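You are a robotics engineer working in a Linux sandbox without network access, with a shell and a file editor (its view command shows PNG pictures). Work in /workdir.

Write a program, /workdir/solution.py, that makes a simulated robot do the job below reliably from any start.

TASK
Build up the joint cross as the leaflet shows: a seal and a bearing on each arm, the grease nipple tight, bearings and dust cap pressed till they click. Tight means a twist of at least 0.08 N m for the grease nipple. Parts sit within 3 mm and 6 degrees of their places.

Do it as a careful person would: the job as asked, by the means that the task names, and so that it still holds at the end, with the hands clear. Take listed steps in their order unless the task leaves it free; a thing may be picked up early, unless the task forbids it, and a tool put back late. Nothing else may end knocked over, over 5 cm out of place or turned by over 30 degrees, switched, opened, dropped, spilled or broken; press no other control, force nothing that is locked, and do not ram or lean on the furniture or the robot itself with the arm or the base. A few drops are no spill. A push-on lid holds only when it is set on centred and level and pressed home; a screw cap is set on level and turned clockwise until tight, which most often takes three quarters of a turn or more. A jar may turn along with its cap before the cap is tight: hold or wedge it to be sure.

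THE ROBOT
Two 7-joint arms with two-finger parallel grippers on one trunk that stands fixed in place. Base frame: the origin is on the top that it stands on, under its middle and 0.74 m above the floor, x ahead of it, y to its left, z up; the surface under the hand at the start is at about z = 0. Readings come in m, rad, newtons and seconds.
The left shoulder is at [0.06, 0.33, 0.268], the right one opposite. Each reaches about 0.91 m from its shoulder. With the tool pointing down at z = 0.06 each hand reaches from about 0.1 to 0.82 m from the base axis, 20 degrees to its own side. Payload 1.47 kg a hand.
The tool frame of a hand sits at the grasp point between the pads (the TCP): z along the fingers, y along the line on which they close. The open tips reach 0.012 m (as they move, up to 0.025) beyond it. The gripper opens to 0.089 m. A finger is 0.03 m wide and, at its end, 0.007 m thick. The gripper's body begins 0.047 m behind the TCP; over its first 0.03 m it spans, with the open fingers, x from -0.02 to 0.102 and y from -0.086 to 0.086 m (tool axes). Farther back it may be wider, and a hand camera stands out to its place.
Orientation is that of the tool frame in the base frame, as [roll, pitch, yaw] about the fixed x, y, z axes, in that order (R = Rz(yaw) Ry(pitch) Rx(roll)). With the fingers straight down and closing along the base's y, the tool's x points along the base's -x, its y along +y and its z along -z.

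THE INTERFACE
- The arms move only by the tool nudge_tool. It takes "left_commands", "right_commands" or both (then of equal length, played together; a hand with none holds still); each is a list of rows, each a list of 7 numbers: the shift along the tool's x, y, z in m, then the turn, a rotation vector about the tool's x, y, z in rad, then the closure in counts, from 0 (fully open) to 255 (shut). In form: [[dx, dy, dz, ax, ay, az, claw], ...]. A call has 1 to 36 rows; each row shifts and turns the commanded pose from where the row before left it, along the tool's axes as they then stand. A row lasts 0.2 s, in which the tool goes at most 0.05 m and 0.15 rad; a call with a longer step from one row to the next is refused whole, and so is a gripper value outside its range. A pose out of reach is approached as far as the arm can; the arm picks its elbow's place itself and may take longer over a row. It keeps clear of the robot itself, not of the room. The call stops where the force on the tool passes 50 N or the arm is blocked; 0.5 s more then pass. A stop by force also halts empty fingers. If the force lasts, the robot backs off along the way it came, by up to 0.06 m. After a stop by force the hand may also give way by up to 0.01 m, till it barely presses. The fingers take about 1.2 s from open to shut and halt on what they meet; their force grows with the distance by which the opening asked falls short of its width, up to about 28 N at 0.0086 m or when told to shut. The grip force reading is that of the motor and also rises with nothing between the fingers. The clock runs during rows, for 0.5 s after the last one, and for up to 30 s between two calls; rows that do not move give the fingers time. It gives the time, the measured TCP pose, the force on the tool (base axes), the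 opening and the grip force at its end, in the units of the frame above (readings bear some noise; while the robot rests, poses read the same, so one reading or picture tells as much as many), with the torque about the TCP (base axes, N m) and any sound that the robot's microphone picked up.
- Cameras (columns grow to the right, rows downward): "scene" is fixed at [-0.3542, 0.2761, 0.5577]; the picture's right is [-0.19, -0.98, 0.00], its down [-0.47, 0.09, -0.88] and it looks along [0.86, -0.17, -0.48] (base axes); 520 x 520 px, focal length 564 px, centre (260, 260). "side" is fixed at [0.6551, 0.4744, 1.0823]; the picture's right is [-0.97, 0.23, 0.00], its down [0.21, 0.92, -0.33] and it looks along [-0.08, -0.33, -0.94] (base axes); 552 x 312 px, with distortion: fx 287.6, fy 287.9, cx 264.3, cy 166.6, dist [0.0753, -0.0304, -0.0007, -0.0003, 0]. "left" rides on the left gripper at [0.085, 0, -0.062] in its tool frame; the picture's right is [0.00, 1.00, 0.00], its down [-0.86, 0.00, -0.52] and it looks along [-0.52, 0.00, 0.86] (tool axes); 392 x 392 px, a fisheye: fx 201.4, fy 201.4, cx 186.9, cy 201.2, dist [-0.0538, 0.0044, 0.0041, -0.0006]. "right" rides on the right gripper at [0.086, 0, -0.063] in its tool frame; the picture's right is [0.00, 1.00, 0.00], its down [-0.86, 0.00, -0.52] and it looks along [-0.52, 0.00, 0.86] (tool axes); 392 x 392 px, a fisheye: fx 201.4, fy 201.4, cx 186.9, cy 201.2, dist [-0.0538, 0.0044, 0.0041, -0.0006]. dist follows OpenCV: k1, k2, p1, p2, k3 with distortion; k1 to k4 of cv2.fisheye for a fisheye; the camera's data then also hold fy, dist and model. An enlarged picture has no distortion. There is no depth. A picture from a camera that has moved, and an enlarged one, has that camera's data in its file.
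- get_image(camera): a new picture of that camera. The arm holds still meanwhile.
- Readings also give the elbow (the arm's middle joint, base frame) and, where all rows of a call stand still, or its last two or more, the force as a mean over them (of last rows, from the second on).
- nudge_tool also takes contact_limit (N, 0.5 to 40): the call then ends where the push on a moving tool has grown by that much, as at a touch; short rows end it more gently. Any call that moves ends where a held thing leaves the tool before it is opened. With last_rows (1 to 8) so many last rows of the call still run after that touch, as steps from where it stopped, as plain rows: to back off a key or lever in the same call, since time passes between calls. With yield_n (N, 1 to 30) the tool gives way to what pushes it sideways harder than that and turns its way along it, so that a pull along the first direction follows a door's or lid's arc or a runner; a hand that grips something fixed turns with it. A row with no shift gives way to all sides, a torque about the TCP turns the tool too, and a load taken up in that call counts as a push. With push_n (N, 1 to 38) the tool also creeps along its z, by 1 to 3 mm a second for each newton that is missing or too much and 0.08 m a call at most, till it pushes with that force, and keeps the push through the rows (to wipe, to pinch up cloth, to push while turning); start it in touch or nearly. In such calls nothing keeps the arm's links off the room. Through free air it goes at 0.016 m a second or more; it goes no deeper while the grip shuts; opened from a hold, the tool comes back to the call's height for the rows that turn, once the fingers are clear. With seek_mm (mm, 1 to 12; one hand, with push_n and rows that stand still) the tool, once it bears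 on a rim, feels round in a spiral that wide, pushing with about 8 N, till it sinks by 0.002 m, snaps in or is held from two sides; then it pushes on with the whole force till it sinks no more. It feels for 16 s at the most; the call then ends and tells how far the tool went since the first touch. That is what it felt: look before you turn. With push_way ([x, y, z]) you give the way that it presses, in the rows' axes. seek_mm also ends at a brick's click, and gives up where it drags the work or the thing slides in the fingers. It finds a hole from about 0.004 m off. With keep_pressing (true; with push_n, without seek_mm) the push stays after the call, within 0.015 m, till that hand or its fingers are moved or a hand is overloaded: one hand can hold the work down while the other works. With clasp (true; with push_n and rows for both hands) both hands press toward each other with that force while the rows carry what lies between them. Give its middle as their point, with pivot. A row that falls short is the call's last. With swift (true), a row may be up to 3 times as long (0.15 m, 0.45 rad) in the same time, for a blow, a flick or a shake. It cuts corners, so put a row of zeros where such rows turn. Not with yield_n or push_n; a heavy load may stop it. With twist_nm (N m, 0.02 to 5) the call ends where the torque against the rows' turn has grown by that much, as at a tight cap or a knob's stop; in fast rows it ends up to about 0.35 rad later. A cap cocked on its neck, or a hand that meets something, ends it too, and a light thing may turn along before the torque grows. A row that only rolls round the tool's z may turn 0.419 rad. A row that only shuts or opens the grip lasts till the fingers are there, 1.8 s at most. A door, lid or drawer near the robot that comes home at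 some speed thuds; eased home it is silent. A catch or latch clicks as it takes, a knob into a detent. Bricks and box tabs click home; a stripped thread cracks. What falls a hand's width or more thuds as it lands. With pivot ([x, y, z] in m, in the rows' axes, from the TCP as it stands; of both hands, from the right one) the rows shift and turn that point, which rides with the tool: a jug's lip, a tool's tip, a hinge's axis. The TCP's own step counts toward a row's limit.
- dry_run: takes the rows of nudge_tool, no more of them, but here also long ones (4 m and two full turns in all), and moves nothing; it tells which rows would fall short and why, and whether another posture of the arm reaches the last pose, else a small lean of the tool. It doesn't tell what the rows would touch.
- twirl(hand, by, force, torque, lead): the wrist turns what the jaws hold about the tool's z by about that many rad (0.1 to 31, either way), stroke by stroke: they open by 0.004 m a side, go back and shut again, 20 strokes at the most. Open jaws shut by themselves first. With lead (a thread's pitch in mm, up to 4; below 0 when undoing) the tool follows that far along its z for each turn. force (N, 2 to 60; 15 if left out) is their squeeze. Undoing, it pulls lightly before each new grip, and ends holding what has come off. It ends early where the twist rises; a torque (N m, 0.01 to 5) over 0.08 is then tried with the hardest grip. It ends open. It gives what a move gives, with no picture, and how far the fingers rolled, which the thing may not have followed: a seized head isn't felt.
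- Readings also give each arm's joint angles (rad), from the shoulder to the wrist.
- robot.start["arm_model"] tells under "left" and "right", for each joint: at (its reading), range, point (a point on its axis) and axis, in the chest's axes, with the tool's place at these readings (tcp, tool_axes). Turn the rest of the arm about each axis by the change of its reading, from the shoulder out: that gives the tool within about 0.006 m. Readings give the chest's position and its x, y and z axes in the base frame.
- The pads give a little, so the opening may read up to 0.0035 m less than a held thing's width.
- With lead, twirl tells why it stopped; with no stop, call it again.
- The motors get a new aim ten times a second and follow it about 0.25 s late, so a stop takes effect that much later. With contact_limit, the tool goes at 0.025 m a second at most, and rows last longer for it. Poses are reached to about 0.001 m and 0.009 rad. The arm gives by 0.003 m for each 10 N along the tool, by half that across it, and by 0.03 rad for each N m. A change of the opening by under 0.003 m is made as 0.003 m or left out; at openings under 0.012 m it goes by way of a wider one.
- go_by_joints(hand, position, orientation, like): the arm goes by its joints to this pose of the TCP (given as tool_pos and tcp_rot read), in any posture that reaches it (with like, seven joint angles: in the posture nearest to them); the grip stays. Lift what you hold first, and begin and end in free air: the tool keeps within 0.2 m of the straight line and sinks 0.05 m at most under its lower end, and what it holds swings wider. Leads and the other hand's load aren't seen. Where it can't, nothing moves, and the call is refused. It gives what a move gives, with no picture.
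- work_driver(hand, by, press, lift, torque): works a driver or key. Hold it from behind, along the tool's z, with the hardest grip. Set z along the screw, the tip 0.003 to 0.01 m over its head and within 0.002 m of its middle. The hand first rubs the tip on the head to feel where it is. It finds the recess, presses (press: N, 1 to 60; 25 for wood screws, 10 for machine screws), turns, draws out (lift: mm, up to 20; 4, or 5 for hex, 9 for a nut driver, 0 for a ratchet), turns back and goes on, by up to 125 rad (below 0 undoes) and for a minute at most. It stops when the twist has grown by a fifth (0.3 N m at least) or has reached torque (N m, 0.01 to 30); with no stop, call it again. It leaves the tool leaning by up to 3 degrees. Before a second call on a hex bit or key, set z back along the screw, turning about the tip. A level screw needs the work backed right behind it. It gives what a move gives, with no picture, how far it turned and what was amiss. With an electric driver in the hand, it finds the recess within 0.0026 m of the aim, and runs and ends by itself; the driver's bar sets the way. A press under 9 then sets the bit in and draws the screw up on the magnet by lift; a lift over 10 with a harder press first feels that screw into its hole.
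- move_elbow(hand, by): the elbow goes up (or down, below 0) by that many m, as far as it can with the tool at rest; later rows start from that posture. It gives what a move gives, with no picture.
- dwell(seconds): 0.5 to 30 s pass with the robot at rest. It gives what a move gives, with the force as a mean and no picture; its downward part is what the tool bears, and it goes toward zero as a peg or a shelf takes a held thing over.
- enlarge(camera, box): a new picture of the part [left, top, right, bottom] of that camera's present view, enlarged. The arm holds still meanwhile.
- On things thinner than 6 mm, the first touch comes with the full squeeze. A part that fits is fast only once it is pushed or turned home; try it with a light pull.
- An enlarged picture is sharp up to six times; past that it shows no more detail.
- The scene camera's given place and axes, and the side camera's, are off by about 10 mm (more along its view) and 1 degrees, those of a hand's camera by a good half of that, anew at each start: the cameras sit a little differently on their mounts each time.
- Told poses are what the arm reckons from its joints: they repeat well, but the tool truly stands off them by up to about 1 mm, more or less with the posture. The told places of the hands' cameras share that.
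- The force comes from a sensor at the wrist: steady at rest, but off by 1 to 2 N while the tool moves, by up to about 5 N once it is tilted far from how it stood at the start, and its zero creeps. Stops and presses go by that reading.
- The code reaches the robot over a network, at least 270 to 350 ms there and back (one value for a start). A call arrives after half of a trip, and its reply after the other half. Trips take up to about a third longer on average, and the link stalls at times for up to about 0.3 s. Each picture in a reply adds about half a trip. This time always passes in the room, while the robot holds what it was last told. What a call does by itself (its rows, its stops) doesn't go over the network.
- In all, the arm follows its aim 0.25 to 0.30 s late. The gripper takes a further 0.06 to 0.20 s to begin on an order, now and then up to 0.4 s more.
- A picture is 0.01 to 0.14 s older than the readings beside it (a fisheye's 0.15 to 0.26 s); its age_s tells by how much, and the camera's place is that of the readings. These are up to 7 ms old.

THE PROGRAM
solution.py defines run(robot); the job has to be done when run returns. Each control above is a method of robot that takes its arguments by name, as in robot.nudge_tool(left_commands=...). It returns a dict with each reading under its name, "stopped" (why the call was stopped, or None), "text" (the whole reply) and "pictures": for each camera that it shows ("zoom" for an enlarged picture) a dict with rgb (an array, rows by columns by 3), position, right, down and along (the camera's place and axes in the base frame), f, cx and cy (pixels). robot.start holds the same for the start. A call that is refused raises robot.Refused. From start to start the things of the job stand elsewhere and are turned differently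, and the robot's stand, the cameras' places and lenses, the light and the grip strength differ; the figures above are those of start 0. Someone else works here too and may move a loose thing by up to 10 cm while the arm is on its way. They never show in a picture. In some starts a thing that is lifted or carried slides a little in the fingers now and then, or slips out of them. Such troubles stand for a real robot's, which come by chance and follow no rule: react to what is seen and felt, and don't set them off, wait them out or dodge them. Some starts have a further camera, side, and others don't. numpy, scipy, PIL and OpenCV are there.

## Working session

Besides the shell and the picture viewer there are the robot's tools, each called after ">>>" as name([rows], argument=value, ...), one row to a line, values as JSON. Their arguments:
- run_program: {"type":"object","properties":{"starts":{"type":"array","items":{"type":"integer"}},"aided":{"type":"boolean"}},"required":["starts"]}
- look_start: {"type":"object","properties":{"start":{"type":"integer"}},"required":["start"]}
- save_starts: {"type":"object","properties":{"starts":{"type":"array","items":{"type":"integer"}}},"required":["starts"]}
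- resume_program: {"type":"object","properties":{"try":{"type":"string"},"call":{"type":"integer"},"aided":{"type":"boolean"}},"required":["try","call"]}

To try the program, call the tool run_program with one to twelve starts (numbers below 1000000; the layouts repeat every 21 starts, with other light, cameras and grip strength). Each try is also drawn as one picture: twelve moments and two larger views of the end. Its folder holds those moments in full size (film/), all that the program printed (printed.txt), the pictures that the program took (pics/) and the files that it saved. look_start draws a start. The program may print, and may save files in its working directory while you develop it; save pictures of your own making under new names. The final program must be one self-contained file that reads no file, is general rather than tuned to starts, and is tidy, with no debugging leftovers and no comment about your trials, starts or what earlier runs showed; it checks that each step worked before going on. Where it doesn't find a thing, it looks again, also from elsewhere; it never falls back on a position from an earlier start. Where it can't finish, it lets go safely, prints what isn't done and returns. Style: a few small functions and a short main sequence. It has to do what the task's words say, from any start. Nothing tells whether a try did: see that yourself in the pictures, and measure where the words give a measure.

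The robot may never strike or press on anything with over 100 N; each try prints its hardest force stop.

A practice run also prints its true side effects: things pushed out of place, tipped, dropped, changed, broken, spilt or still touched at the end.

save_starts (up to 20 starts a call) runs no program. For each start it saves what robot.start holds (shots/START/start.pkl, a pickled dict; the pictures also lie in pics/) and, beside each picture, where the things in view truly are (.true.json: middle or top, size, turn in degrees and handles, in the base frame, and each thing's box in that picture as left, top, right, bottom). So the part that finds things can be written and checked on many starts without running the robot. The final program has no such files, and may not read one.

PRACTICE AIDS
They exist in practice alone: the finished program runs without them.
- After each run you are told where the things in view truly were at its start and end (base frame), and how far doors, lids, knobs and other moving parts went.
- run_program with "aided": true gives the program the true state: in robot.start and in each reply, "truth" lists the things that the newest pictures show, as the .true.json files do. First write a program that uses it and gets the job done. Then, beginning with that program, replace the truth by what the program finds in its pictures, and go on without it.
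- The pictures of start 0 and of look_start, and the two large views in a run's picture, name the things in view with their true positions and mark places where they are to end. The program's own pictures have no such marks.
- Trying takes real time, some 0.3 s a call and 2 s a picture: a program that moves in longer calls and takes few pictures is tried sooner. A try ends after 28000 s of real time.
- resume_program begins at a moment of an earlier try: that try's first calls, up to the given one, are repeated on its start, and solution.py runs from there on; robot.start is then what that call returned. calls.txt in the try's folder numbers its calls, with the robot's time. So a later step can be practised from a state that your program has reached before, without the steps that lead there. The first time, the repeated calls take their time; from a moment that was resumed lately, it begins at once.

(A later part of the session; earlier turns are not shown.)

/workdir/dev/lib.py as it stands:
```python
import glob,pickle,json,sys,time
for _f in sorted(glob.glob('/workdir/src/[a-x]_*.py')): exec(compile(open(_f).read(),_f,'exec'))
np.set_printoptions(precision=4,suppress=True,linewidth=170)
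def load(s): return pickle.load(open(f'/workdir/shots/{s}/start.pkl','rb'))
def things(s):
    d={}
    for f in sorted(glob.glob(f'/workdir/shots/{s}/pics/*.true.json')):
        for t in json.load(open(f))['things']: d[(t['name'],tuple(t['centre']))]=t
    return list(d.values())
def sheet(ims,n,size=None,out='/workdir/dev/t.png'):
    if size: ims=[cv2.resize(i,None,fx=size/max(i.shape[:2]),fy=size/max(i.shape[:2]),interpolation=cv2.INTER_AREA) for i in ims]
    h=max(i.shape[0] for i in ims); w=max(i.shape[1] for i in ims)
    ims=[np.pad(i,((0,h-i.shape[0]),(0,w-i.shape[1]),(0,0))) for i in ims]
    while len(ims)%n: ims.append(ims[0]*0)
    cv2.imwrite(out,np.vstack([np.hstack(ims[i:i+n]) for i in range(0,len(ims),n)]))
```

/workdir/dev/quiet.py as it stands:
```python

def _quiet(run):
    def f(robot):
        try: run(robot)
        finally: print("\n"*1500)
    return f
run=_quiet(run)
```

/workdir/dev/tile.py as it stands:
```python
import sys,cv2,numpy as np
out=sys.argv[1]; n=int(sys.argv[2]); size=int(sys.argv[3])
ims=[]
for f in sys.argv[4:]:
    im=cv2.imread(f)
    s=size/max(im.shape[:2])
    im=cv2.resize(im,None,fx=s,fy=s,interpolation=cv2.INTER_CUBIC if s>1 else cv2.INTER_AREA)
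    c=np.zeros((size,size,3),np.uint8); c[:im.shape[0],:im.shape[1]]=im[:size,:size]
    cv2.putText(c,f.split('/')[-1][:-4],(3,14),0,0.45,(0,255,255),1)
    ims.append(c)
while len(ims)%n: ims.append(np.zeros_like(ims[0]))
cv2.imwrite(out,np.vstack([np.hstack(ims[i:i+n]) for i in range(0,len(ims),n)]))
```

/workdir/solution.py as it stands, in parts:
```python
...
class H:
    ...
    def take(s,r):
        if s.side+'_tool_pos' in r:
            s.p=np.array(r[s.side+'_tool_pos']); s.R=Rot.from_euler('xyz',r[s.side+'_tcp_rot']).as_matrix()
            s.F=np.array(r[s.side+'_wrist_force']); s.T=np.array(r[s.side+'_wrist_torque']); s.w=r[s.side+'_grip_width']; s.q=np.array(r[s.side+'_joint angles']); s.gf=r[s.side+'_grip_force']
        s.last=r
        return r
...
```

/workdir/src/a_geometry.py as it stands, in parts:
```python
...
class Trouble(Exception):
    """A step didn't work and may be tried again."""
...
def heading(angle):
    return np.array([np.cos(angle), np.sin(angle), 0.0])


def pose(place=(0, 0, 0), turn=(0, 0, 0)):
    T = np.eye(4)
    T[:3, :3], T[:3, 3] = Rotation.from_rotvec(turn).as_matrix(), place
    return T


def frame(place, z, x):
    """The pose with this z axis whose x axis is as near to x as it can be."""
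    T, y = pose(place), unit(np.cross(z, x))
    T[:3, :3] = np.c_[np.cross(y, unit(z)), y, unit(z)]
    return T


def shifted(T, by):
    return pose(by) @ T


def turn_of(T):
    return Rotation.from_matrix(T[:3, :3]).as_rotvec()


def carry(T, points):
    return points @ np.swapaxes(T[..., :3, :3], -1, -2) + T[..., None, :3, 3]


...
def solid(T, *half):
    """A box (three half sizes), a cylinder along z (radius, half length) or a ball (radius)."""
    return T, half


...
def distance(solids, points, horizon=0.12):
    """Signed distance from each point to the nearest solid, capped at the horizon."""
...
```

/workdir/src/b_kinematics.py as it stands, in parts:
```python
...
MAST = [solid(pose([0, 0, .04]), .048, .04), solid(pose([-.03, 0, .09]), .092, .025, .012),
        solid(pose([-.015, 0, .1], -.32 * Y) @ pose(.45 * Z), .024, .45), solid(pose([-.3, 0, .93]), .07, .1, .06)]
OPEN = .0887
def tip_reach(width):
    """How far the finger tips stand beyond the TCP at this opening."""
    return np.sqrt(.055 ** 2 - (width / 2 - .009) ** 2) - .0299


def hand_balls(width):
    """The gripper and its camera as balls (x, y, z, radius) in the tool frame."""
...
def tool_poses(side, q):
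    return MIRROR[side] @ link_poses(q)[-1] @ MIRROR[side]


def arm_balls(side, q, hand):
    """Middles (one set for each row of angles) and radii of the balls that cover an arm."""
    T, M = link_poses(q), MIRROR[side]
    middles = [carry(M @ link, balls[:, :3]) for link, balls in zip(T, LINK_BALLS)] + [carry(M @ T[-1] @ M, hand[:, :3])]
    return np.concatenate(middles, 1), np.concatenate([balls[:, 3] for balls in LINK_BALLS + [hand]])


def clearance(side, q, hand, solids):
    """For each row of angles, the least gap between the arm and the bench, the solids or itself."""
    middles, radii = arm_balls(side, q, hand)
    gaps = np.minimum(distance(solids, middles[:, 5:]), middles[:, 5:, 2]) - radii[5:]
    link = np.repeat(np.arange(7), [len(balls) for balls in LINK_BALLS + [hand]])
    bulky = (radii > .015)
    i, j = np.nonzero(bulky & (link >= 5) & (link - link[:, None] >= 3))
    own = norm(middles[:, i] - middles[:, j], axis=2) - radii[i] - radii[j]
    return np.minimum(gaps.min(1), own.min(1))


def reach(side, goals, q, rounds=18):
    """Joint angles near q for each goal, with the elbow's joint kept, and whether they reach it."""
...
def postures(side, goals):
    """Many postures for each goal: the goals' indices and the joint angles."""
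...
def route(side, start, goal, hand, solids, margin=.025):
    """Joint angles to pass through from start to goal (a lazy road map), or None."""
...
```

```bash
cd /workdir; cat > src/d_arm.py <<'EOF'


# ---------------------------------------------------------------- moving an arm

class Arm:
    """One arm with its latest readings. `aim` is the pose that it was last told to hold."""

    def __init__(self, robot, side):
        self.robot, self.side = robot, side
        self.claw, self.load, self.mount, self.calibrated = 0, np.zeros((0, 4)), MOUNT, False
        self.read(robot.start)
        self.aim = self.pose

    def read(self, reply):
        def reading(name):
            return np.array(reply[f'{self.side}_{name}'], float)

        self.pose = pose(reading('tool_pos'), Rotation.from_euler('xyz', reading('tcp_rot')).as_rotvec())
        self.q, self.width = reading('joint angles'), float(reading('grip_width'))
        self.force, self.torque = reading('wrist_force'), reading('wrist_torque')
        self.stopped, self.heard, self.text = reply.get('stopped'), reply.get('heard') or '', reply.get('text', '')

    def hand(self, width=None):
        return np.vstack([hand_balls(self.width if width is None else width), self.load])

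    def solids(self, pad=0.0):
        middles, radii = arm_balls(self.side, self.q, self.hand())
        return [solid(pose(middle), radius + pad) for middle, radius in zip(middles[0], radii) if radius > .0065]

    def rows(self, steps, **options):
        rows = [[*map(float, step), self.claw] for step in steps]
        self.read(self.robot.nudge_tool(**{self.side + '_commands': rows}, **options))
        if self.stopped or 'push_n' in options or 'yield_n' in options or 'out of reach' in self.text:
            self.aim = self.pose

    def slide(self, goal, step=.02, rest=0, **options):
        """Goes straight to the goal. Tells whether it got there with no stop."""
        start, shift, turn = self.aim, goal[:3, 3] - self.aim[:3, 3], turn_of(inv(self.aim) @ goal)
        n = min(int(max(norm(shift) / step, norm(turn) / .12)) + 1, 36 - rest)
        steps = [np.r_[shift / n @ (start @ pose(turn=turn * i / n))[:3, :3], turn / n] for i in range(n)]
        self.aim = goal
        self.rows(steps + [np.zeros(6)] * rest, **options)
        return not self.stopped and norm(self.pose[:3, 3] - goal[:3, 3]) < .008

    def settle(self, goal):
        """Comes to rest at a pose in free air, and makes up for what the aim is off by."""
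        for _ in range(3):
            self.slide(goal, rest=2)
            miss = inv(self.pose) @ goal
            if norm(miss[:3, 3]) < .0008 and norm(turn_of(miss)) < .012:
                break
            self.aim = self.pose

    def rest(self):
        self.read(self.robot.dwell(seconds=.6))

    def grip(self, width):
        self.claw = int(np.clip(round(255 * (1 - width / OPEN)), 0, 255))
        self.rows([np.zeros(6)])

    def swing(self, q):
        """Goes by the joints to a posture, in stages short enough to keep to the way checked."""
        stages = np.linspace(self.q, q, 9)
        way = tool_poses(self.side, stages)
        bulge = norm(way[:, :3, 3] - np.linspace(way[0, :3, 3], way[-1, :3, 3], 9), axis=1).max()
        if bulge > .045 or np.abs(q - self.q)[:6].max() > 1.5:
            self.swing(stages[4])
            return self.swing(q)
        self.read(self.robot.go_by_joints(
            hand=self.side, position=way[-1, :3, 3].tolist(), like=q.tolist(),
            orientation=Rotation.from_matrix(way[-1, :3, :3]).as_euler('xyz').tolist()))
        self.aim = self.pose if self.stopped else way[-1]
        if self.stopped:
            raise Trouble(f'the {self.side} arm was stopped on its way')
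EOF
cat >> src/b_kinematics.py <<'EOF'


def ways(side, paths, hand, solids):
    """Postures in which an arm can follow each path (a row of poses): index, first angles, cost."""
    paths = np.array(paths)
    index, q = postures(side, paths[:, -1])
    gap, strain = np.full(len(q), .035), np.zeros(len(q))
    for goals in paths.transpose(1, 0, 2, 3)[::-1]:
        if not len(q):
            break
        new, ok = reach(side, goals[index], q, rounds=7)
        gap = np.minimum(gap, clearance(side, new, hand, solids, finesse=6))
        strain = np.maximum(strain, np.maximum(.8 - new[:, 3], 0) + np.maximum(.35 - np.abs(new[:, 5]), 0))
        ok &= (np.abs(new - q).max(1) < .9) & (gap > .003)
        index, q, gap, strain = index[ok], new[ok], gap[ok], strain[ok]
    return index, q, 40 * (.035 - gap) + strain + .4 * np.abs(q[:, 2]) + .1 * np.abs(q[:, 4]) + .3 * (q[:, 5] < 0)
EOF
python - <<'EOF'
import re
s=open('/workdir/src/b_kinematics.py').read()
s=s.replace('''def clearance(side, q, hand, solids):
    """For each row of angles, the least gap between the arm and the bench, the solids or itself."""
''','''def clearance(side, q, hand, solids, finesse=1):
    """For each row of angles, the least gap between the arm and the bench, the solids or itself.

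    The finger tips' gaps count `finesse` times their size.
    """
''').replace('''    return np.minimum(gaps.min(1), own.min(1))''','''    return np.minimum((gaps * np.where(bulky, 1, finesse)[5:]).min(1), own.min(1))''')
open('/workdir/src/b_kinematics.py','w').write(s)
EOF
cat > dev/x0.py <<'EOF'

import pickle
np.set_printoptions(precision=4,suppress=True,linewidth=160)
MOUNT=pose([0.0936,-0.005,-0.0742],[-0.4326,-0.4097,1.5234])
LOG=[]
_read=Arm.read
def read(s,r):
    q0=getattr(s,'q',None); _read(s,r); s.last=r
    std=('stopped','text','t','truth','pictures')
    extra={k:v for k,v in r.items() if k not in std and not k.startswith(('left_','right_','chest','stopped in','stops so'))}
    if VERB[0]: print(f"[{r.get('t')}] p",s.pose[:3,3],'F',s.force.round(1).tolist(),'Tz',s.torque[2],'w',s.width,'q',s.q.round(2).tolist(),(r.get('stopped') or '')[:80],extra or '')
VERB=[0]
Arm.read=read
def go(arm,paths,solids,width=None):
    i,q,c=ways(arm.side,paths,arm.hand(width),solids)
    c=c+.05*norm(q-arm.q,axis=1); k=np.argmin(c); print('go',len(c),i[k],q[k].round(2),c[k].round(2))
    v=VERB[0]; VERB[0]=0
    for n in route(arm.side,arm.q,q[k],arm.hand(),solids)[1:]: arm.swing(n)
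    VERB[0]=v; print('  got',arm.q.round(2))
    return paths[i[k]]
def zoom(arm,P,rad,tag=''):
    v=carry(inv(arm.pose@MOUNT),np.array([P]))[0]; r=np.hypot(*v[:2]); th=np.arctan2(r,v[2]); u=np.array([186.9,201.2])+201.4*th*(1-.0538*th**2)*v[:2]/r; h=max(201.4*rad/norm(v),32)
    r=arm.robot.enlarge(camera=arm.side,box=[int(round(x)) for x in np.clip([u[0]-h,u[1]-h,u[0]+h,u[1]+h],0,392)])
    pc=r['pictures']['zoom']; pc.update(tool=arm.pose,tag=tag,w=arm.width); LOG.append(pc); pickle.dump(LOG,open('log.pkl','wb'))
def tr(arm,name):
    for t in arm.robot.get_image(camera=arm.side).get('truth',[]):
        if name in t['name'] and norm(t['centre']-arm.pose[:3,3])<.3: print('   truth',t['name'],t['centre'],t['size'],t['yaw'],t['tilt'],'in tool',carry(inv(arm.pose),np.array([t['centre']]))[0]); return t
SC=None
def zoomfix(robot,P,rad,cam='scene'):
    p={'position':[-0.3542,0.2761,0.5577],'right':[-0.19,-0.98,0],'down':[-0.47,0.09,-0.88],'along':[0.86,-0.17,-0.48]}
    v=np.array([p['right'],p['down'],p['along']])@(np.array(P)-p['position']); u=260+564*v[:2]/v[2]; h=564*rad/v[2]
    robot.enlarge(camera=cam,box=[int(x) for x in np.clip([u[0]-h,u[1]-h,u[0]+h,u[1]+h],0,519)])
def viewpose(P,dist,yaw,lean=0.):
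    T=frame((0,0,0),-Z,heading(yaw))@pose(turn=(.5439-lean)*Y); c=T@MOUNT
    return shifted(T,P-dist*c[:3,2]-c[:3,3])
C=np.array([0.3689,0.0451,0.078])
def room0(other):
    return MAST+other.solids(.02)+[solid(pose(C*[1,1,.5]),.08,.072),solid(pose([.553,-.318,.13]),.21,.1,.135),solid(pose([.592,-.073,.03],.31*Z),.095,.065,.037)]
EOF
cat > dev/e6.py <<'EOF'
def run(robot):
    L,R=Arm(robot,'left'),Arm(robot,'right'); W=room0(R); W2=W+[solid(pose([.14,.049,.013],-.087*Z),.045,.02,.013)]
    N=np.array([.138,.0175,.0085]); n=heading(np.radians(-11)); side=np.cross(Z,n)
    L.grip(.04)
    for lean in (.3,.6):
        go(L,[[viewpose(N,.16,y,lean)] for y in np.arange(0,6.3,.4)+lean],W2); L.rest(); zoom(L,N,.04,'cramped')
    VERB[0]=1
    G=[frame(N*[1,1,0]-side*.008+Z*(tip_reach(.03)+.002),-Z,s*side) for s in (1,-1)]
    p=go(L,[[shifted(g,.07*Z),g] for g in G],W2)
    L.settle(p[0]); L.slide(p[1],step=.01,contact_limit=8); zoom(L,N,.04); L.grip(0); zoom(L,N,.04); L.slide(p[0]); zoom(L,N+.07*Z,.04); tr(L,'nipple')
    VERB[0]=0
    D=np.array([.27,.2,.0085]); g=shifted(p[1],D-N); go(L,[[shifted(g,.07*Z),g]],W2); L.slide(g,step=.01,contact_limit=5); L.grip(.04); L.slide(shifted(g,.07*Z)); tr(L,'nipple')
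    for y,lean in ((0,.1),(1.5,.6),(3,.6),(4.5,.5)):
        go(L,[[viewpose(D,.15,y+d,lean)] for d in (0,.3,-.3,.6,-.6)],W2); L.rest(); zoom(L,D,.025,'nipple')
    H=np.array([.14,.049,.026])
    for y,lean in ((0,.1),(1.2,.7)):
        go(L,[[viewpose(H,.17,y+d,lean)] for d in (0,.3,-.3)],W2); L.rest(); zoom(L,H,.06,'holder')
EOF
cat > dev/mk.sh <<'EOF'
cat /workdir/src/a_*.py /workdir/src/b_*.py /workdir/src/d_*.py /workdir/dev/x0.py /workdir/dev/$1.py /workdir/dev/quiet.py > /workdir/solution.py
EOF
sh dev/mk.sh e6
```

```text
(no output)
```

>>> run_program(starts=[0], aided=true)

```text
start 0: the program crashed; ended at 15 s after 9 calls; force stops 0; side effects: none; picture: runs/009_start0/film.png
truly, at the start (base frame, m): red seal middle [0.627, -0.019, 0.037], turned -162.0 degrees; red seal middle [0.532, -0.051, 0.037], turned -162.0 degrees; red seal middle [0.879, 0.231, 0.037], turned -171.0 degrees; red seal middle [0.78, 0.216, 0.037], turned -171.0 degrees; needle bearing middle [0.65, -0.091, 0.038], turned -162.0 degrees; needle bearing middle [0.555, -0.122, 0.038], turned -162.0 degrees; needle bearing middle [0.891, 0.157, 0.038], turned -171.0 degrees; needle bearing middle [0.792, 0.142, 0.038], turned -171.0 degrees; grease nipple middle [0.139, 0.018, 0.009], turned 79.0 degrees; yellow dust cap middle [0.116, 0.051, 0.034], turned -95.0 degrees; leaflet middle [0.553, -0.318, 0.133], turned 179.0 degrees; nipple holder middle [0.14, 0.049, 0.017], turned 175.0 degrees; bearing cradle middle [0.592, -0.073, 0.008], turned -162.0 degrees
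truly, at the end (base frame, m): red seal middle [0.627, -0.019, 0.037], turned -162.0 degrees; red seal middle [0.532, -0.051, 0.037], turned -162.0 degrees; red seal middle [0.879, 0.231, 0.037], turned -171.0 degrees; red seal middle [0.78, 0.216, 0.037], turned -171.0 degrees; needle bearing middle [0.65, -0.091, 0.038], turned -162.0 degrees; needle bearing middle [0.555, -0.122, 0.038], turned -162.0 degrees; needle bearing middle [0.891, 0.157, 0.038], turned -171.0 degrees; needle bearing middle [0.792, 0.142, 0.038], turned -171.0 degrees; grease nipple middle [0.139, 0.018, 0.009], turned 79.0 degrees; yellow dust cap middle [0.116, 0.051, 0.034], turned -95.0 degrees; nipple holder middle [0.14, 0.049, 0.017], turned 175.0 degrees; leaflet middle [0.553, -0.318, 0.133], turned 179.0 degrees; bearing cradle middle [0.592, -0.073, 0.008], turned -162.0 degrees






























































































































































































































































































































































































































































































































































































































































































































































































































































































































































































































































































































































































































































































































































































































































































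Traceback (most recent call last):
  File "solution.py", line 380, in f
    try: run(robot)
         ~~~^^^^^^^
  File "solution.py", line 368, in run
    p=go(L,[[shifted(g,.07*Z),g] for g in G],W2)
  File "solution.py", line 337, in go
    c=c+.05*norm(q-arm.q,axis=1); k=np.argmin(c); print('go',len(c),i[k],q[k].round(2),c[k].round(2))
                                    ~~~~~~~~~^^^
ValueError: attempt to get argmin of an empty sequence
```

```bash
cd /workdir; grep -v '^$' runs/009_start0/printed.txt | cut -c1-220; tail -2 runs/009_start0/calls.txt; python dev/tile.py dev/t.png 4 390 runs/009_start0/pics/*zoom*.png
```

```text
go 64 5 [ 1.24  0.04  0.    2.48  0.12  0.85 -2.84] 0.06
  got [ 1.21  0.04  0.03  2.48  0.12  0.85 -2.84]
go 66 14 [ 1.33 -0.18  0.    2.75  0.09  0.6   1.17] 0.21
  got [ 1.26 -0.18  0.08  2.75  0.12  0.59  1.15]
Traceback (most recent call last):
  File "solution.py", line 380, in f
    try: run(robot)
         ~~~^^^^^^^
  File "solution.py", line 368, in run
    p=go(L,[[shifted(g,.07*Z),g] for g in G],W2)
  File "solution.py", line 337, in go
    c=c+.05*norm(q-arm.q,axis=1); k=np.argmin(c); print('go',len(c),i[k],q[k].round(2),c[k].round(2))
                                    ~~~~~~~~~^^^
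ValueError: attempt to get argmin of an empty sequence
8 14.8 s dwell
9 15.1 s enlarge
```

View /workdir/dev/t.png

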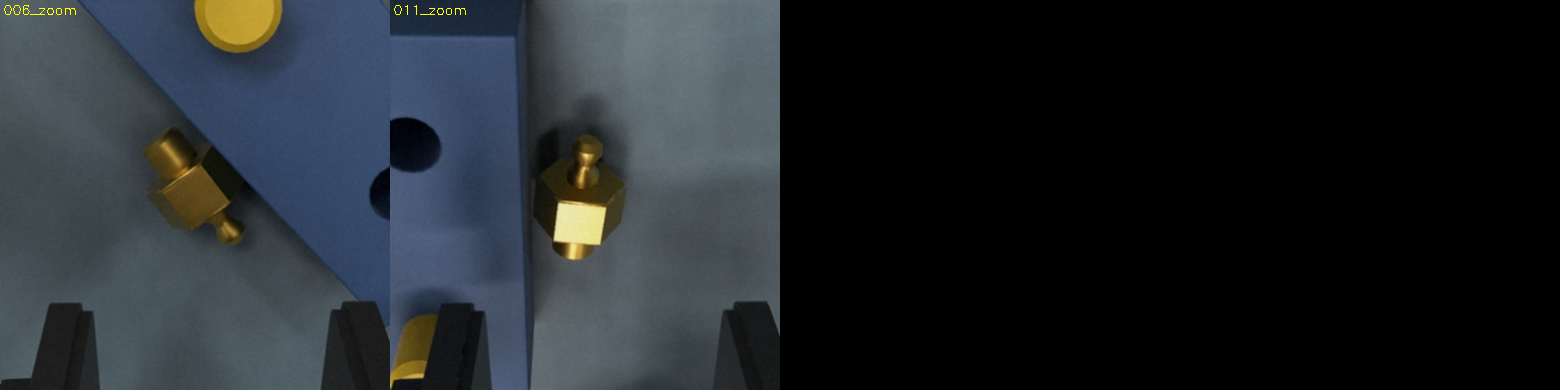

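```bash
cd /workdir; cat > dev/quiet.py <<'EOF'

def _quiet(run):
    def f(robot):
        try: run(robot)
        except Exception:
            import traceback; print(traceback.format_exc())
        finally: print("\n"*1500)
    return f
run=_quiet(run)
EOF
cat > /tmp/a.py <<'EOF'
import sys; sys.path.insert(0,'/workdir/dev')
MOUNT=None
from lib import *
N=np.array([.138,.0175,.0085]); n=heading(np.radians(-11)); side=np.cross(Z,n)
W=MAST+[solid(pose([.14,.049,.013],-.087*Z),.045,.02,.013)]
for s in (1,-1):
    g=frame(N*[1,1,0]-side*.008+Z*(tip_reach(.03)+.002),-Z,s*side)
    i,q=postures('left',g[None]); print(q.round(2), clearance('left',q,hand_balls(.04),W,6))
    m,r=arm_balls('left',q[:1],hand_balls(.04)); d=np.minimum(distance(W,m[0]),m[0,:,2])-r; k=np.argsort(d)[:8]; print(k,d[k],r[k])
EOF
sed -i 's/^import glob,pickle,json,sys,time/import glob,pickle,json,sys,time\nMOUNT=None/' dev/lib.py; python /tmp/a.py
```

```text
[[ 0.59 -0.    0.75  2.76  0.01  0.39  2.71]
 [ 0.99 -0.    0.35  2.76  0.    0.39  2.71]
 [ 1.34 -0.    0.    2.76  0.    0.39  2.72]
 [ 1.69 -0.   -0.35  2.76 -0.    0.39  2.72]
 [ 2.08 -0.   -0.75  2.76 -0.01  0.39  2.72]] [-0.0005 -0.0005 -0.0005 -0.0005 -0.0005]
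[83 77 69 74 67 68 48 46] [-0.0005  0.0018  0.0021  0.0021  0.0028  0.0028  0.0028  0.0028] [0.019  0.006  0.0035 0.0035 0.0035 0.0035 0.0035 0.0035]
[[ 0.59 -0.    0.75  2.76  0.01  0.39 -0.43]
 [ 0.99 -0.    0.35  2.76  0.    0.39 -0.43]
 [ 1.34 -0.    0.    2.76  0.    0.39 -0.43]
 [ 1.69 -0.   -0.35  2.76 -0.    0.39 -0.42]
 [ 2.08 -0.   -0.75  2.76 -0.01  0.39 -0.42]] [-0.0005 -0.0005 -0.0005 -0.0005 -0.0005]
[63 55 50 45 46 47 48 49] [-0.0005  0.0018  0.0021  0.0021  0.0028  0.0028  0.0028  0.0028] [0.019  0.006  0.0035 0.0035 0.0035 0.0035 0.0035 0.0035]
```

```bash
cd /workdir; python - <<'EOF'
s=open('dev/e6.py').read()
a=s.index("    for lean in (.3,.6):"); b=s.index("    VERB[0]=1")
s=s[:a]+s[b:]
s=s.replace("    G=[frame(N*[1,1,0]-side*.008+Z*(tip_reach(.03)+.002),-Z,s*side) for s in (1,-1)]\n","""    G=[]
    for s,pitch,x in product((1,-1),(0,.2,.4,.6),(-.008,-.004,0,.004,.008)):
        g=frame((0,0,0),-Z*np.cos(pitch)+side*np.sin(pitch),s*side)
        low=carry(g,np.array([[a,0,tip_reach(.029)] for a in (-.015,.015)]))[:,2].min()
        g=shifted(g,Z*(.0015-low)); k=(N[2]-carry(g,np.array([[x,0,0]]))[0,2])/g[2,2]
        if k<tip_reach(.029)-.004: G.append(shifted(g,N-carry(g,np.array([[x,0,k]]))[0]))
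""")
open('dev/e6.py','w').write(s)
EOF
sh dev/mk.sh e6
```

```text
(no output)
```

>>> run_program(starts=[0], aided=true)

```text
start 0: the program ran to its end; ended at 2 s after 1 calls; force stops 0; side effects: none; picture: runs/010_start0/film.png
truly, at the start (base frame, m): red seal middle [0.627, -0.019, 0.037], turned -162.0 degrees; red seal middle [0.532, -0.051, 0.037], turned -162.0 degrees; red seal middle [0.879, 0.231, 0.037], turned -171.0 degrees; red seal middle [0.78, 0.216, 0.037], turned -171.0 degrees; needle bearing middle [0.65, -0.091, 0.038], turned -162.0 degrees; needle bearing middle [0.555, -0.122, 0.038], turned -162.0 degrees; needle bearing middle [0.891, 0.157, 0.038], turned -171.0 degrees; needle bearing middle [0.792, 0.142, 0.038], turned -171.0 degrees; grease nipple middle [0.139, 0.018, 0.009], turned 79.0 degrees; yellow dust cap middle [0.116, 0.051, 0.034], turned -95.0 degrees; leaflet middle [0.553, -0.318, 0.133], turned 179.0 degrees; nipple holder middle [0.14, 0.049, 0.017], turned 175.0 degrees; bearing cradle middle [0.592, -0.073, 0.008], turned -162.0 degrees
truly, at the end (base frame, m): red seal middle [0.627, -0.019, 0.037], turned -162.0 degrees; red seal middle [0.532, -0.051, 0.037], turned -162.0 degrees; red seal middle [0.879, 0.231, 0.037], turned -171.0 degrees; red seal middle [0.78, 0.216, 0.037], turned -171.0 degrees; needle bearing middle [0.65, -0.091, 0.038], turned -162.0 degrees; needle bearing middle [0.555, -0.122, 0.038], turned -162.0 degrees; needle bearing middle [0.891, 0.157, 0.038], turned -171.0 degrees; needle bearing middle [0.792, 0.142, 0.038], turned -171.0 degrees; grease nipple middle [0.139, 0.018, 0.009], turned 79.0 degrees; yellow dust cap middle [0.116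, 0.051, 0.034], turned -95.0 degrees; leaflet middle [0.553, -0.318, 0.133], turned 179.0 degrees; nipple holder middle [0.14, 0.049, 0.017], turned 175.0 degrees; bearing cradle middle [0.592, -0.073, 0.008], turned -162.0 degrees
Traceback (most recent call last):
  File "solution.py", line 383, in f
    try: run(robot)
         ~~~^^^^^^^
  File "solution.py", line 371, in run
    p=go(L,[[shifted(g,.07*Z),g] for g in G],W2)
  File "solution.py", line 337, in go
    c=c+.05*norm(q-arm.q,axis=1); k=np.argmin(c); print('go',len(c),i[k],q[k].round(2),c[k].round(2))
                                    ~~~~~~~~~^^^
ValueError: attempt to get argmin of an empty sequence
```

```bash
cd /workdir; grep -v '^$' runs/010_start0/printed.txt | cut -c1-220; tail -2 runs/010_start0/calls.txt; python dev/tile.py dev/t.png 5 310 runs/010_start0/pics/*zoom*.png
```

```text
Traceback (most recent call last):
  File "solution.py", line 383, in f
    try: run(robot)
         ~~~^^^^^^^
  File "solution.py", line 371, in run
    p=go(L,[[shifted(g,.07*Z),g] for g in G],W2)
  File "solution.py", line 337, in go
    c=c+.05*norm(q-arm.q,axis=1); k=np.argmin(c); print('go',len(c),i[k],q[k].round(2),c[k].round(2))
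                                    ~~~~~~~~~^^^
ValueError: attempt to get argmin of an empty sequence
1 1.6 s nudge_tool[ WARN:0@0.007] global loadsave.cpp:275 findDecoder imread_('runs/010_start0/pics/*zoom*.png'): can't open/read file: check file path/integrity
Traceback (most recent call last):
  File "/workdir/dev/tile.py", line 6, in <module>
    s=size/max(im.shape[:2])
               ^^^^^^^^
AttributeError: 'NoneType' object has no attribute 'shape'
```

View /workdir/dev/t.png

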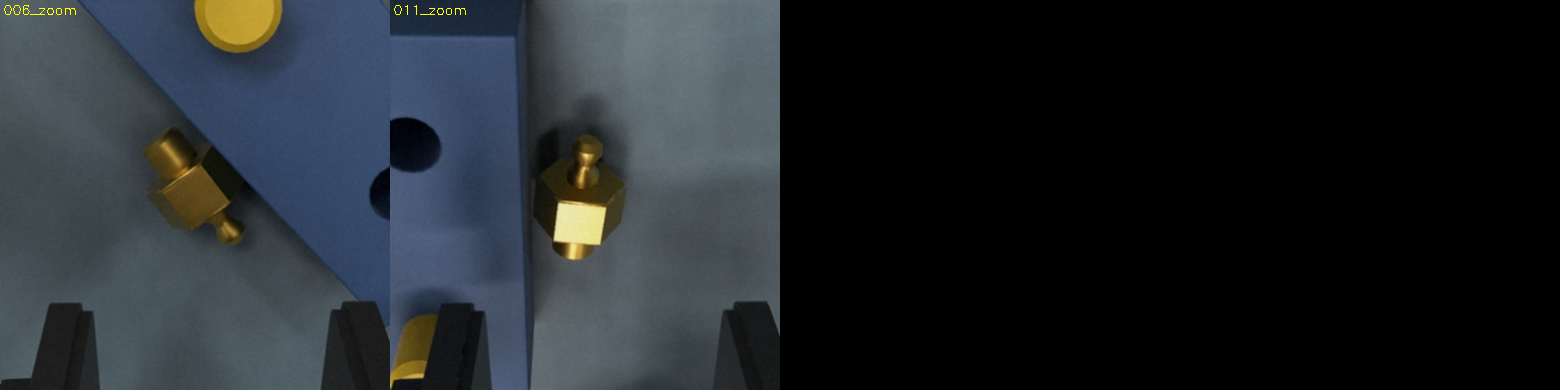

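```bash
cd /workdir; cat > /tmp/a.py <<'EOF'
import sys; sys.path.insert(0,'/workdir/dev')
from lib import *
N=np.array([.138,.0175,.0085]); n=heading(np.radians(-11)); side=np.cross(Z,n)
W=MAST+[solid(pose([.14,.049,.013],-.087*Z),.045,.02,.013)]
for s,pitch,x in product((1,-1),(-.3,0,.2,.4,.6),(-.008,-.004,0,.004,.008)):
    g=frame((0,0,0),-Z*np.cos(pitch)+side*np.sin(pitch),s*side)
    low=carry(g,np.array([[a,0,tip_reach(.029)] for a in (-.015,.015)]))[:,2].min()
    g=shifted(g,Z*(.0015-low)); k=(N[2]-carry(g,np.array([[x,0,0]]))[0,2])/g[2,2]
    if k>tip_reach(.029)-.004: continue
    g=shifted(g,N-carry(g,np.array([[x,0,k]]))[0])
    i,q=postures('left',g[None])
    if not len(q): print(s,pitch,x,'no ik'); continue
    c=clearance('left',q,hand_balls(.04),W,6); j=np.argmax(c)
    m,r=arm_balls('left',q[j],hand_balls(.04)); d=(np.minimum(distance(W,m[0]),m[0,:,2])-r)*np.where(r>.015,1,6); k=np.argmin(d[5:])+5; print(s,pitch,x,c[j].round(4),k,r[k],m[0,k],q[j].round(1))
EOF
python /tmp/a.py
```

```text
1 -0.3 0.008 -0.0146 77 0.006 [0.1135 0.0277 0.0222] [ 0.7  0.2  0.4  2.5 -2.6 -0.3 -1.2]
1 0 -0.008 -0.0828 74 0.0035 [0.1187 0.0411 0.0123] [ 0.6 -0.1  0.8  2.8  0.1  0.4  2.6]
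1 0 -0.004 -0.0606 77 0.006 [0.115  0.0352 0.0213] [ 1.  -0.   0.4  2.8  0.   0.4  2.7]
1 0 0 -0.0367 77 0.006 [0.1142 0.0313 0.0213] [ 0.6 -0.   0.8  2.8  0.1  0.4  2.7]
1 0 0.004 -0.0129 77 0.006 [0.1134 0.0274 0.0213] [ 0.6 -0.   0.8  2.8  0.   0.4  2.7]
1 0 0.008 -0.0005 83 0.019 [0.0805 0.0205 0.0963] [ 1.3 -0.   0.   2.8  0.   0.4  2.7]
1 0.2 -0.008 -0.0821 69 0.0035 [0.1186 0.041  0.011 ] [ 2.1  0.1 -0.8  2.6 -0.   0.6  2.8]
1 0.2 -0.004 -0.0578 69 0.0035 [0.1179 0.037  0.011 ] [ 1.7  0.1 -0.4  2.6 -0.1  0.6  2.8]
1 0.2 0 -0.0334 69 0.0035 [0.1171 0.033  0.011 ] [ 1.   0.1  0.4  2.6 -0.2  0.7  2.9]
1 0.4 -0.008 -0.0743 69 0.0035 [0.1184 0.0397 0.0158] [ 1.4  0.2  0.   2.4 -0.2  0.9  2.9]
-1 -0.3 -0.008 -0.0146 55 0.006 [0.1135 0.0277 0.0222] [ 0.7  0.2  0.4  2.5 -2.6 -0.3  1.9]
-1 0 -0.008 -0.0005 63 0.019 [0.0805 0.0205 0.0963] [ 1.3 -0.   0.   2.8  0.   0.4 -0.4]
-1 0 -0.004 -0.0129 55 0.006 [0.1134 0.0274 0.0213] [ 0.6 -0.   0.8  2.8  0.   0.4 -0.5]
-1 0 0 -0.0367 55 0.006 [0.1142 0.0313 0.0213] [ 0.6 -0.   0.8  2.8  0.1  0.4 -0.5]
-1 0 0.004 -0.0606 55 0.006 [0.115  0.0352 0.0213] [ 1.  -0.   0.4  2.8  0.   0.4 -0.5]
-1 0 0.008 -0.0828 50 0.0035 [0.1187 0.0411 0.0123] [ 0.6 -0.1  0.8  2.8  0.1  0.4 -0.5]
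-1 0.2 0 -0.0334 45 0.0035 [0.1171 0.033  0.011 ] [ 1.   0.1  0.4  2.6 -0.2  0.7 -0.3]
-1 0.2 0.004 -0.0578 45 0.0035 [0.1179 0.037  0.011 ] [ 1.4  0.1  0.   2.6 -0.1  0.7 -0.3]
-1 0.2 0.008 -0.0821 45 0.0035 [0.1186 0.041  0.011 ] [ 2.1  0.1 -0.8  2.6 -0.   0.6 -0.4]
-1 0.4 0.008 -0.0743 45 0.0035 [0.1184 0.0397 0.0158] [ 1.4  0.2  0.   2.4 -0.2  0.9 -0.2]
```

```bash
cd /workdir; python - <<'EOF'
s=open('dev/e6.py').read()
s=s.replace("for s,pitch,x in product((1,-1),(0,.2,.4,.6),(-.008,-.004,0,.004,.008)):","for s,pitch,x,roll in product((1,-1),(-.1,0,.1),(-.01,.01),(0,.07,-.07)):")
s=s.replace("s*side)\n","s*side)@pose(turn=roll*X)\n").replace("[[a,0,tip_reach(.029)] for a in (-.015,.015)]","[[a,b,tip_reach(.029)] for a in (-.015,.015) for b in (-.025,.025)]").replace("-.004: G","-.003: G")
open('dev/e6.py','w').write(s)
EOF
cat > dev/fake.py <<'EOF'
"""kinematic stand-in: python dev/fake.py START runs solution.py with no physics"""
import sys,pickle,numpy as np,os
ns={}; exec(compile(open('/workdir/solution.py').read().replace('"\\n"*1500','""'),'solution.py','exec'),ns); globals().update({k:v for k,v in ns.items() if k[0]!='_'})
class Fake:
    class Refused(Exception): pass
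    def __init__(s,n):
        s.start=pickle.load(open(f'/workdir/shots/{n}/start.pkl','rb')); s.q={h:np.array(s.start[h+'_joint angles']) for h in MIRROR}; s.w={h:OPEN for h in MIRROR}; s.t=0
    def reply(s):
        r={'t':s.t,'stopped':None,'text':''}; s.t+=1
        for h,q in s.q.items():
            T=tool_poses(h,q)[0]; r.update({h+'_tool_pos':T[:3,3],h+'_tcp_rot':Rotation.from_matrix(T[:3,:3]).as_euler('xyz'),h+'_joint angles':q,h+'_grip_width':s.w[h],h+'_wrist_force':[0,0,0],h+'_wrist_torque':[0,0,0],h+'_grip_force':0})
        return r
    def nudge_tool(s,**k):
        for h in MIRROR:
            for row in k.get(h+'_commands',[]):
                assert norm(row[:3])<=.05 and norm(row[3:6])<=.15
                T=tool_poses(h,s.q[h])[0]@pose(row[:3],row[3:6]); q,ok=reach(h,T[None],[s.q[h]]); s.q[h]=q[0]; s.w[h]=max(OPEN*(1-row[6]/255),.017)
                if not ok[0]: print('FAKE: out of reach')
        return s.reply()
    def go_by_joints(s,hand,position,orientation,like): s.q[hand]=np.array(like); return s.reply()
    def dwell(s,**k): return s.reply()
    def twirl(s,**k): return s.reply()
    def enlarge(s,**k): return {'pictures':{'zoom':{}}}
    def get_image(s,**k): return {'pictures':{}}
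os.chdir('/tmp'); run(Fake(int(sys.argv[1])))
EOF
sh dev/mk.sh e6; python dev/fake.py 0 | cut -c1-150 | grep -v '^\['
```

```text
go 20 16 [ 1.29 -0.28  0.    2.76  0.19  0.61 -0.63] 1.25
  got [ 1.29 -0.28  0.    2.76  0.19  0.61 -0.63]
go 5 0 [ 0.5  -0.54  0.    2.93  0.16  0.79 -1.38] 0.88
  got [ 0.5  -0.54  0.    2.93  0.16  0.79 -1.38]
go 10 3 [ 0.98 -0.38  0.    3.03 -0.78  0.65  2.25] 0.27
  got [ 0.98 -0.38  0.    3.03 -0.78  0.65  2.25]
go 24 3 [ 0.56 -0.43  0.    3.01  0.05  0.51  2.61] 0.06
  got [ 0.56 -0.43  0.    3.01  0.05  0.51  2.61]
go 21 4 [ 0.55 -0.43  0.    3.02  0.02  0.5   2.93] 0.02
  got [ 0.55 -0.43  0.    3.02  0.02  0.5   2.93]
go 16 2 [ 0.45 -0.46  0.    3.02  0.08  0.58 -1.7 ] 0.24
  got [ 0.45 -0.46  0.    3.02  0.08  0.58 -1.7 ]
go 15 1 [ 1.67 -0.19  0.    2.7  -0.54  0.89  2.36] 1.14
  got [ 1.67 -0.19  0.    2.7  -0.54  0.89  2.36]
go 19 1 [ 1.26 -0.51  0.    2.97  0.11  0.54  2.66] 0.06
  got [ 1.26 -0.51  0.    2.97  0.11  0.54  2.66]
```

>>> run_program(starts=[0], aided=true)

```text
start 0: the program ran to its end; ended at 57 s after 34 calls; force stops 0; side effects: none; picture: runs/011_start0/film.png
truly, at the start (base frame, m): red seal middle [0.627, -0.019, 0.037], turned -162.0 degrees; red seal middle [0.532, -0.051, 0.037], turned -162.0 degrees; red seal middle [0.879, 0.231, 0.037], turned -171.0 degrees; red seal middle [0.78, 0.216, 0.037], turned -171.0 degrees; needle bearing middle [0.65, -0.091, 0.038], turned -162.0 degrees; needle bearing middle [0.555, -0.122, 0.038], turned -162.0 degrees; needle bearing middle [0.891, 0.157, 0.038], turned -171.0 degrees; needle bearing middle [0.792, 0.142, 0.038], turned -171.0 degrees; grease nipple middle [0.139, 0.018, 0.009], turned 79.0 degrees;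 yellow dust cap middle [0.116, 0.051, 0.034], turned -95.0 degrees; leaflet middle [0.553, -0.318, 0.133], turned 179.0 degrees; nipple holder middle [0.14, 0.049, 0.017], turned 175.0 degrees; bearing cradle middle [0.592, -0.073, 0.008], turned -162.0 degrees
truly, at the end (base frame, m): red seal middle [0.627, -0.019, 0.037], turned -162.0 degrees; red seal middle [0.532, -0.051, 0.037], turned -162.0 degrees; red seal middle [0.879, 0.231, 0.037], turned -171.0 degrees; red seal middle [0.78, 0.216, 0.037], turned -171.0 degrees; needle bearing middle [0.65, -0.091, 0.038], turned -162.0 degrees; needle bearing middle [0.555, -0.122, 0.038], turned -162.0 degrees; needle bearing middle [0.891, 0.157, 0.038], turned -171.0 degrees; needle bearing middle [0.792, 0.142, 0.038], turned -171.0 degrees; grease nipple middle [0.271, 0.201, 0.009], turned 79.0 degrees; yellow dust cap middle [0.116, 0.051, 0.034], turned -95.0 degrees; nipple holder middle [0.14, 0.049, 0.017], turned 175.0 degrees; leaflet middle [0.553, -0.318, 0.133], turned 179.0 degrees; bearing cradle middle [0.592, -0.073, 0.008], turned -162.0 degrees
+d,lean)] for d in (0,.3,-.3)],W2); L.rest(); zoom(L,H,.06,'holder')
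    ~~^^^^^^^^^^^^^^^^^^^^^^^^^^^^^^^^^^^^^^^^^^^^^^^^^^^^^^^
  File "solution.py", line 339, in go
    for n in route(arm.side,arm.q,q[k],arm.hand(),solids)[1:]: arm.swing(n)
                                                               ~~~~~~~~~^^^
  File "solution.py", line 316, in swing
    self.read(self.robot.go_by_joints(
              ~~~~~~~~~~~~~~~~~~~~~~~^
        hand=self.side, position=way[-1, :3, 3].tolist(), like=q.tolist(),
        ^^^^^^^^^^^^^^^^^^^^^^^^^^^^^^^^^^^^^^^^^^^^^^^^^^^^^^^^^^^^^^^^^^
        orientation=Rotation.from_matrix(way[-1, :3, :3]).as_euler('xyz').tolist()))
        ^^^^^^^^^^^^^^^^^^^^^^^^^^^^^^^^^^^^^^^^^^^^^^^^^^^^^^^^^^^^^^^^^^^^^^^^^^^
           ~~~~~~~~~~~~^^
Refused: it found no way there; nothing moved
```

```bash
cd /workdir; grep -v '^$' runs/011_start0/printed.txt | cut -c1-200; tail -2 runs/011_start0/calls.txt; python dev/tile.py dev/t.png 5 310 runs/011_start0/pics/*zoom*.png
```

```text
go 20 16 [ 1.29 -0.28  0.    2.76  0.19  0.61 -0.63] 1.25
  got [ 1.26 -0.28  0.03  2.76  0.2   0.62 -0.64]
[7.4] p [0.1382 0.0094 0.0992] F [0.2, 0.2, 0.2] Tz 0.0 w 0.04 q [1.26, -0.28, 0.03, 2.76, 0.2, 0.62, -0.64]  {"left joints allow a turn about the tool's z of": [3.316, -4.363]}
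[11.1] p [0.1381 0.0102 0.0287] F [0.0, 0.0, 0.5] Tz 0.01 w 0.04 q [1.29, -0.03, 0.03, 2.79, 0.33, 0.34, -0.76]  {"left joints allow a turn about the tool's z of": [2.269, -3.84]}
[13.3] p [0.1381 0.0103 0.029 ] F [-0.1, 0.1, 0.8] Tz 0.01 w 0.0293 q [1.29, -0.03, 0.03, 2.79, 0.33, 0.34, -0.76]  {"left joints allow a turn about the tool's z of": [2.269, -3.84]}
[15.5] p [0.1381 0.0101 0.0995] F [0.3, 0.3, -0.2] Tz 0.0 w 0.0293 q [1.24, -0.28, 0.05, 2.76, 0.21, 0.62, -0.65]  {"left joints allow a turn about the tool's z of": [3.316, -4.363]}
   truth grease nipple [0.139, 0.018, 0.079] [0.02, 0.017, 0.029] 79.0 90 in tool [-0.0099 -0.0007  0.0196]
go 5 0 [ 0.5  -0.54  0.    2.93  0.16  0.79 -1.38] 0.92
  got [ 0.52 -0.54 -0.02  2.93  0.16  0.79 -1.38]
   truth grease nipple [0.271, 0.201, 0.009] [0.02, 0.017, 0.029] 79.0 90 in tool [-0.0171 -0.0056  0.0887]
go 10 3 [ 0.98 -0.38  0.    3.03 -0.78  0.65  2.25] 0.27
  got [ 0.95 -0.38  0.03  3.03 -0.77  0.65  2.24]
go 24 1 [ 0.57 -0.43  0.    3.01  0.08  0.52  2.3 ] 0.06
  got [ 0.59 -0.43 -0.03  3.01  0.06  0.52  2.31]
go 21 4 [ 0.55 -0.43  0.    3.02  0.02  0.5   2.93] 0.03
  got [ 0.52 -0.43  0.04  3.02  0.06  0.5   2.91]
go 16 2 [ 0.45 -0.46  0.    3.02  0.08  0.58 -1.7 ] 0.24
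  got [ 0.47 -0.46 -0.02  3.03  0.06  0.58 -1.69]
go 15 1 [ 1.67 -0.19  0.    2.7  -0.54  0.89  2.36] 1.14
Traceback (most recent call last):
  File "solution.py", line 383, in f
    try: run(robot)
         ~~~^^^^^^^
  File "solution.py", line 379, in run
    go(L,[[viewpose(H,.17,y+d,lean)] for d in (0,.3,-.3)],W2); L.rest(); zoom(L,H,.06,'holder')
    ~~^^^^^^^^^^^^^^^^^^^^^^^^^^^^^^^^^^^^^^^^^^^^^^^^^^^^^^^
  File "solution.py", line 339, in go
    for n in route(arm.side,arm.q,q[k],arm.hand(),solids)[1:]: arm.swing(n)
                                                               ~~~~~~~~~^^^
  File "solution.py", line 316, in swing
    self.read(self.robot.go_by_joints(
              ~~~~~~~~~~~~~~~~~~~~~~~^
Refused: it found no way there; nothing moved
32 53.5 s enlarge
33 56.3 s go_by_joints
```

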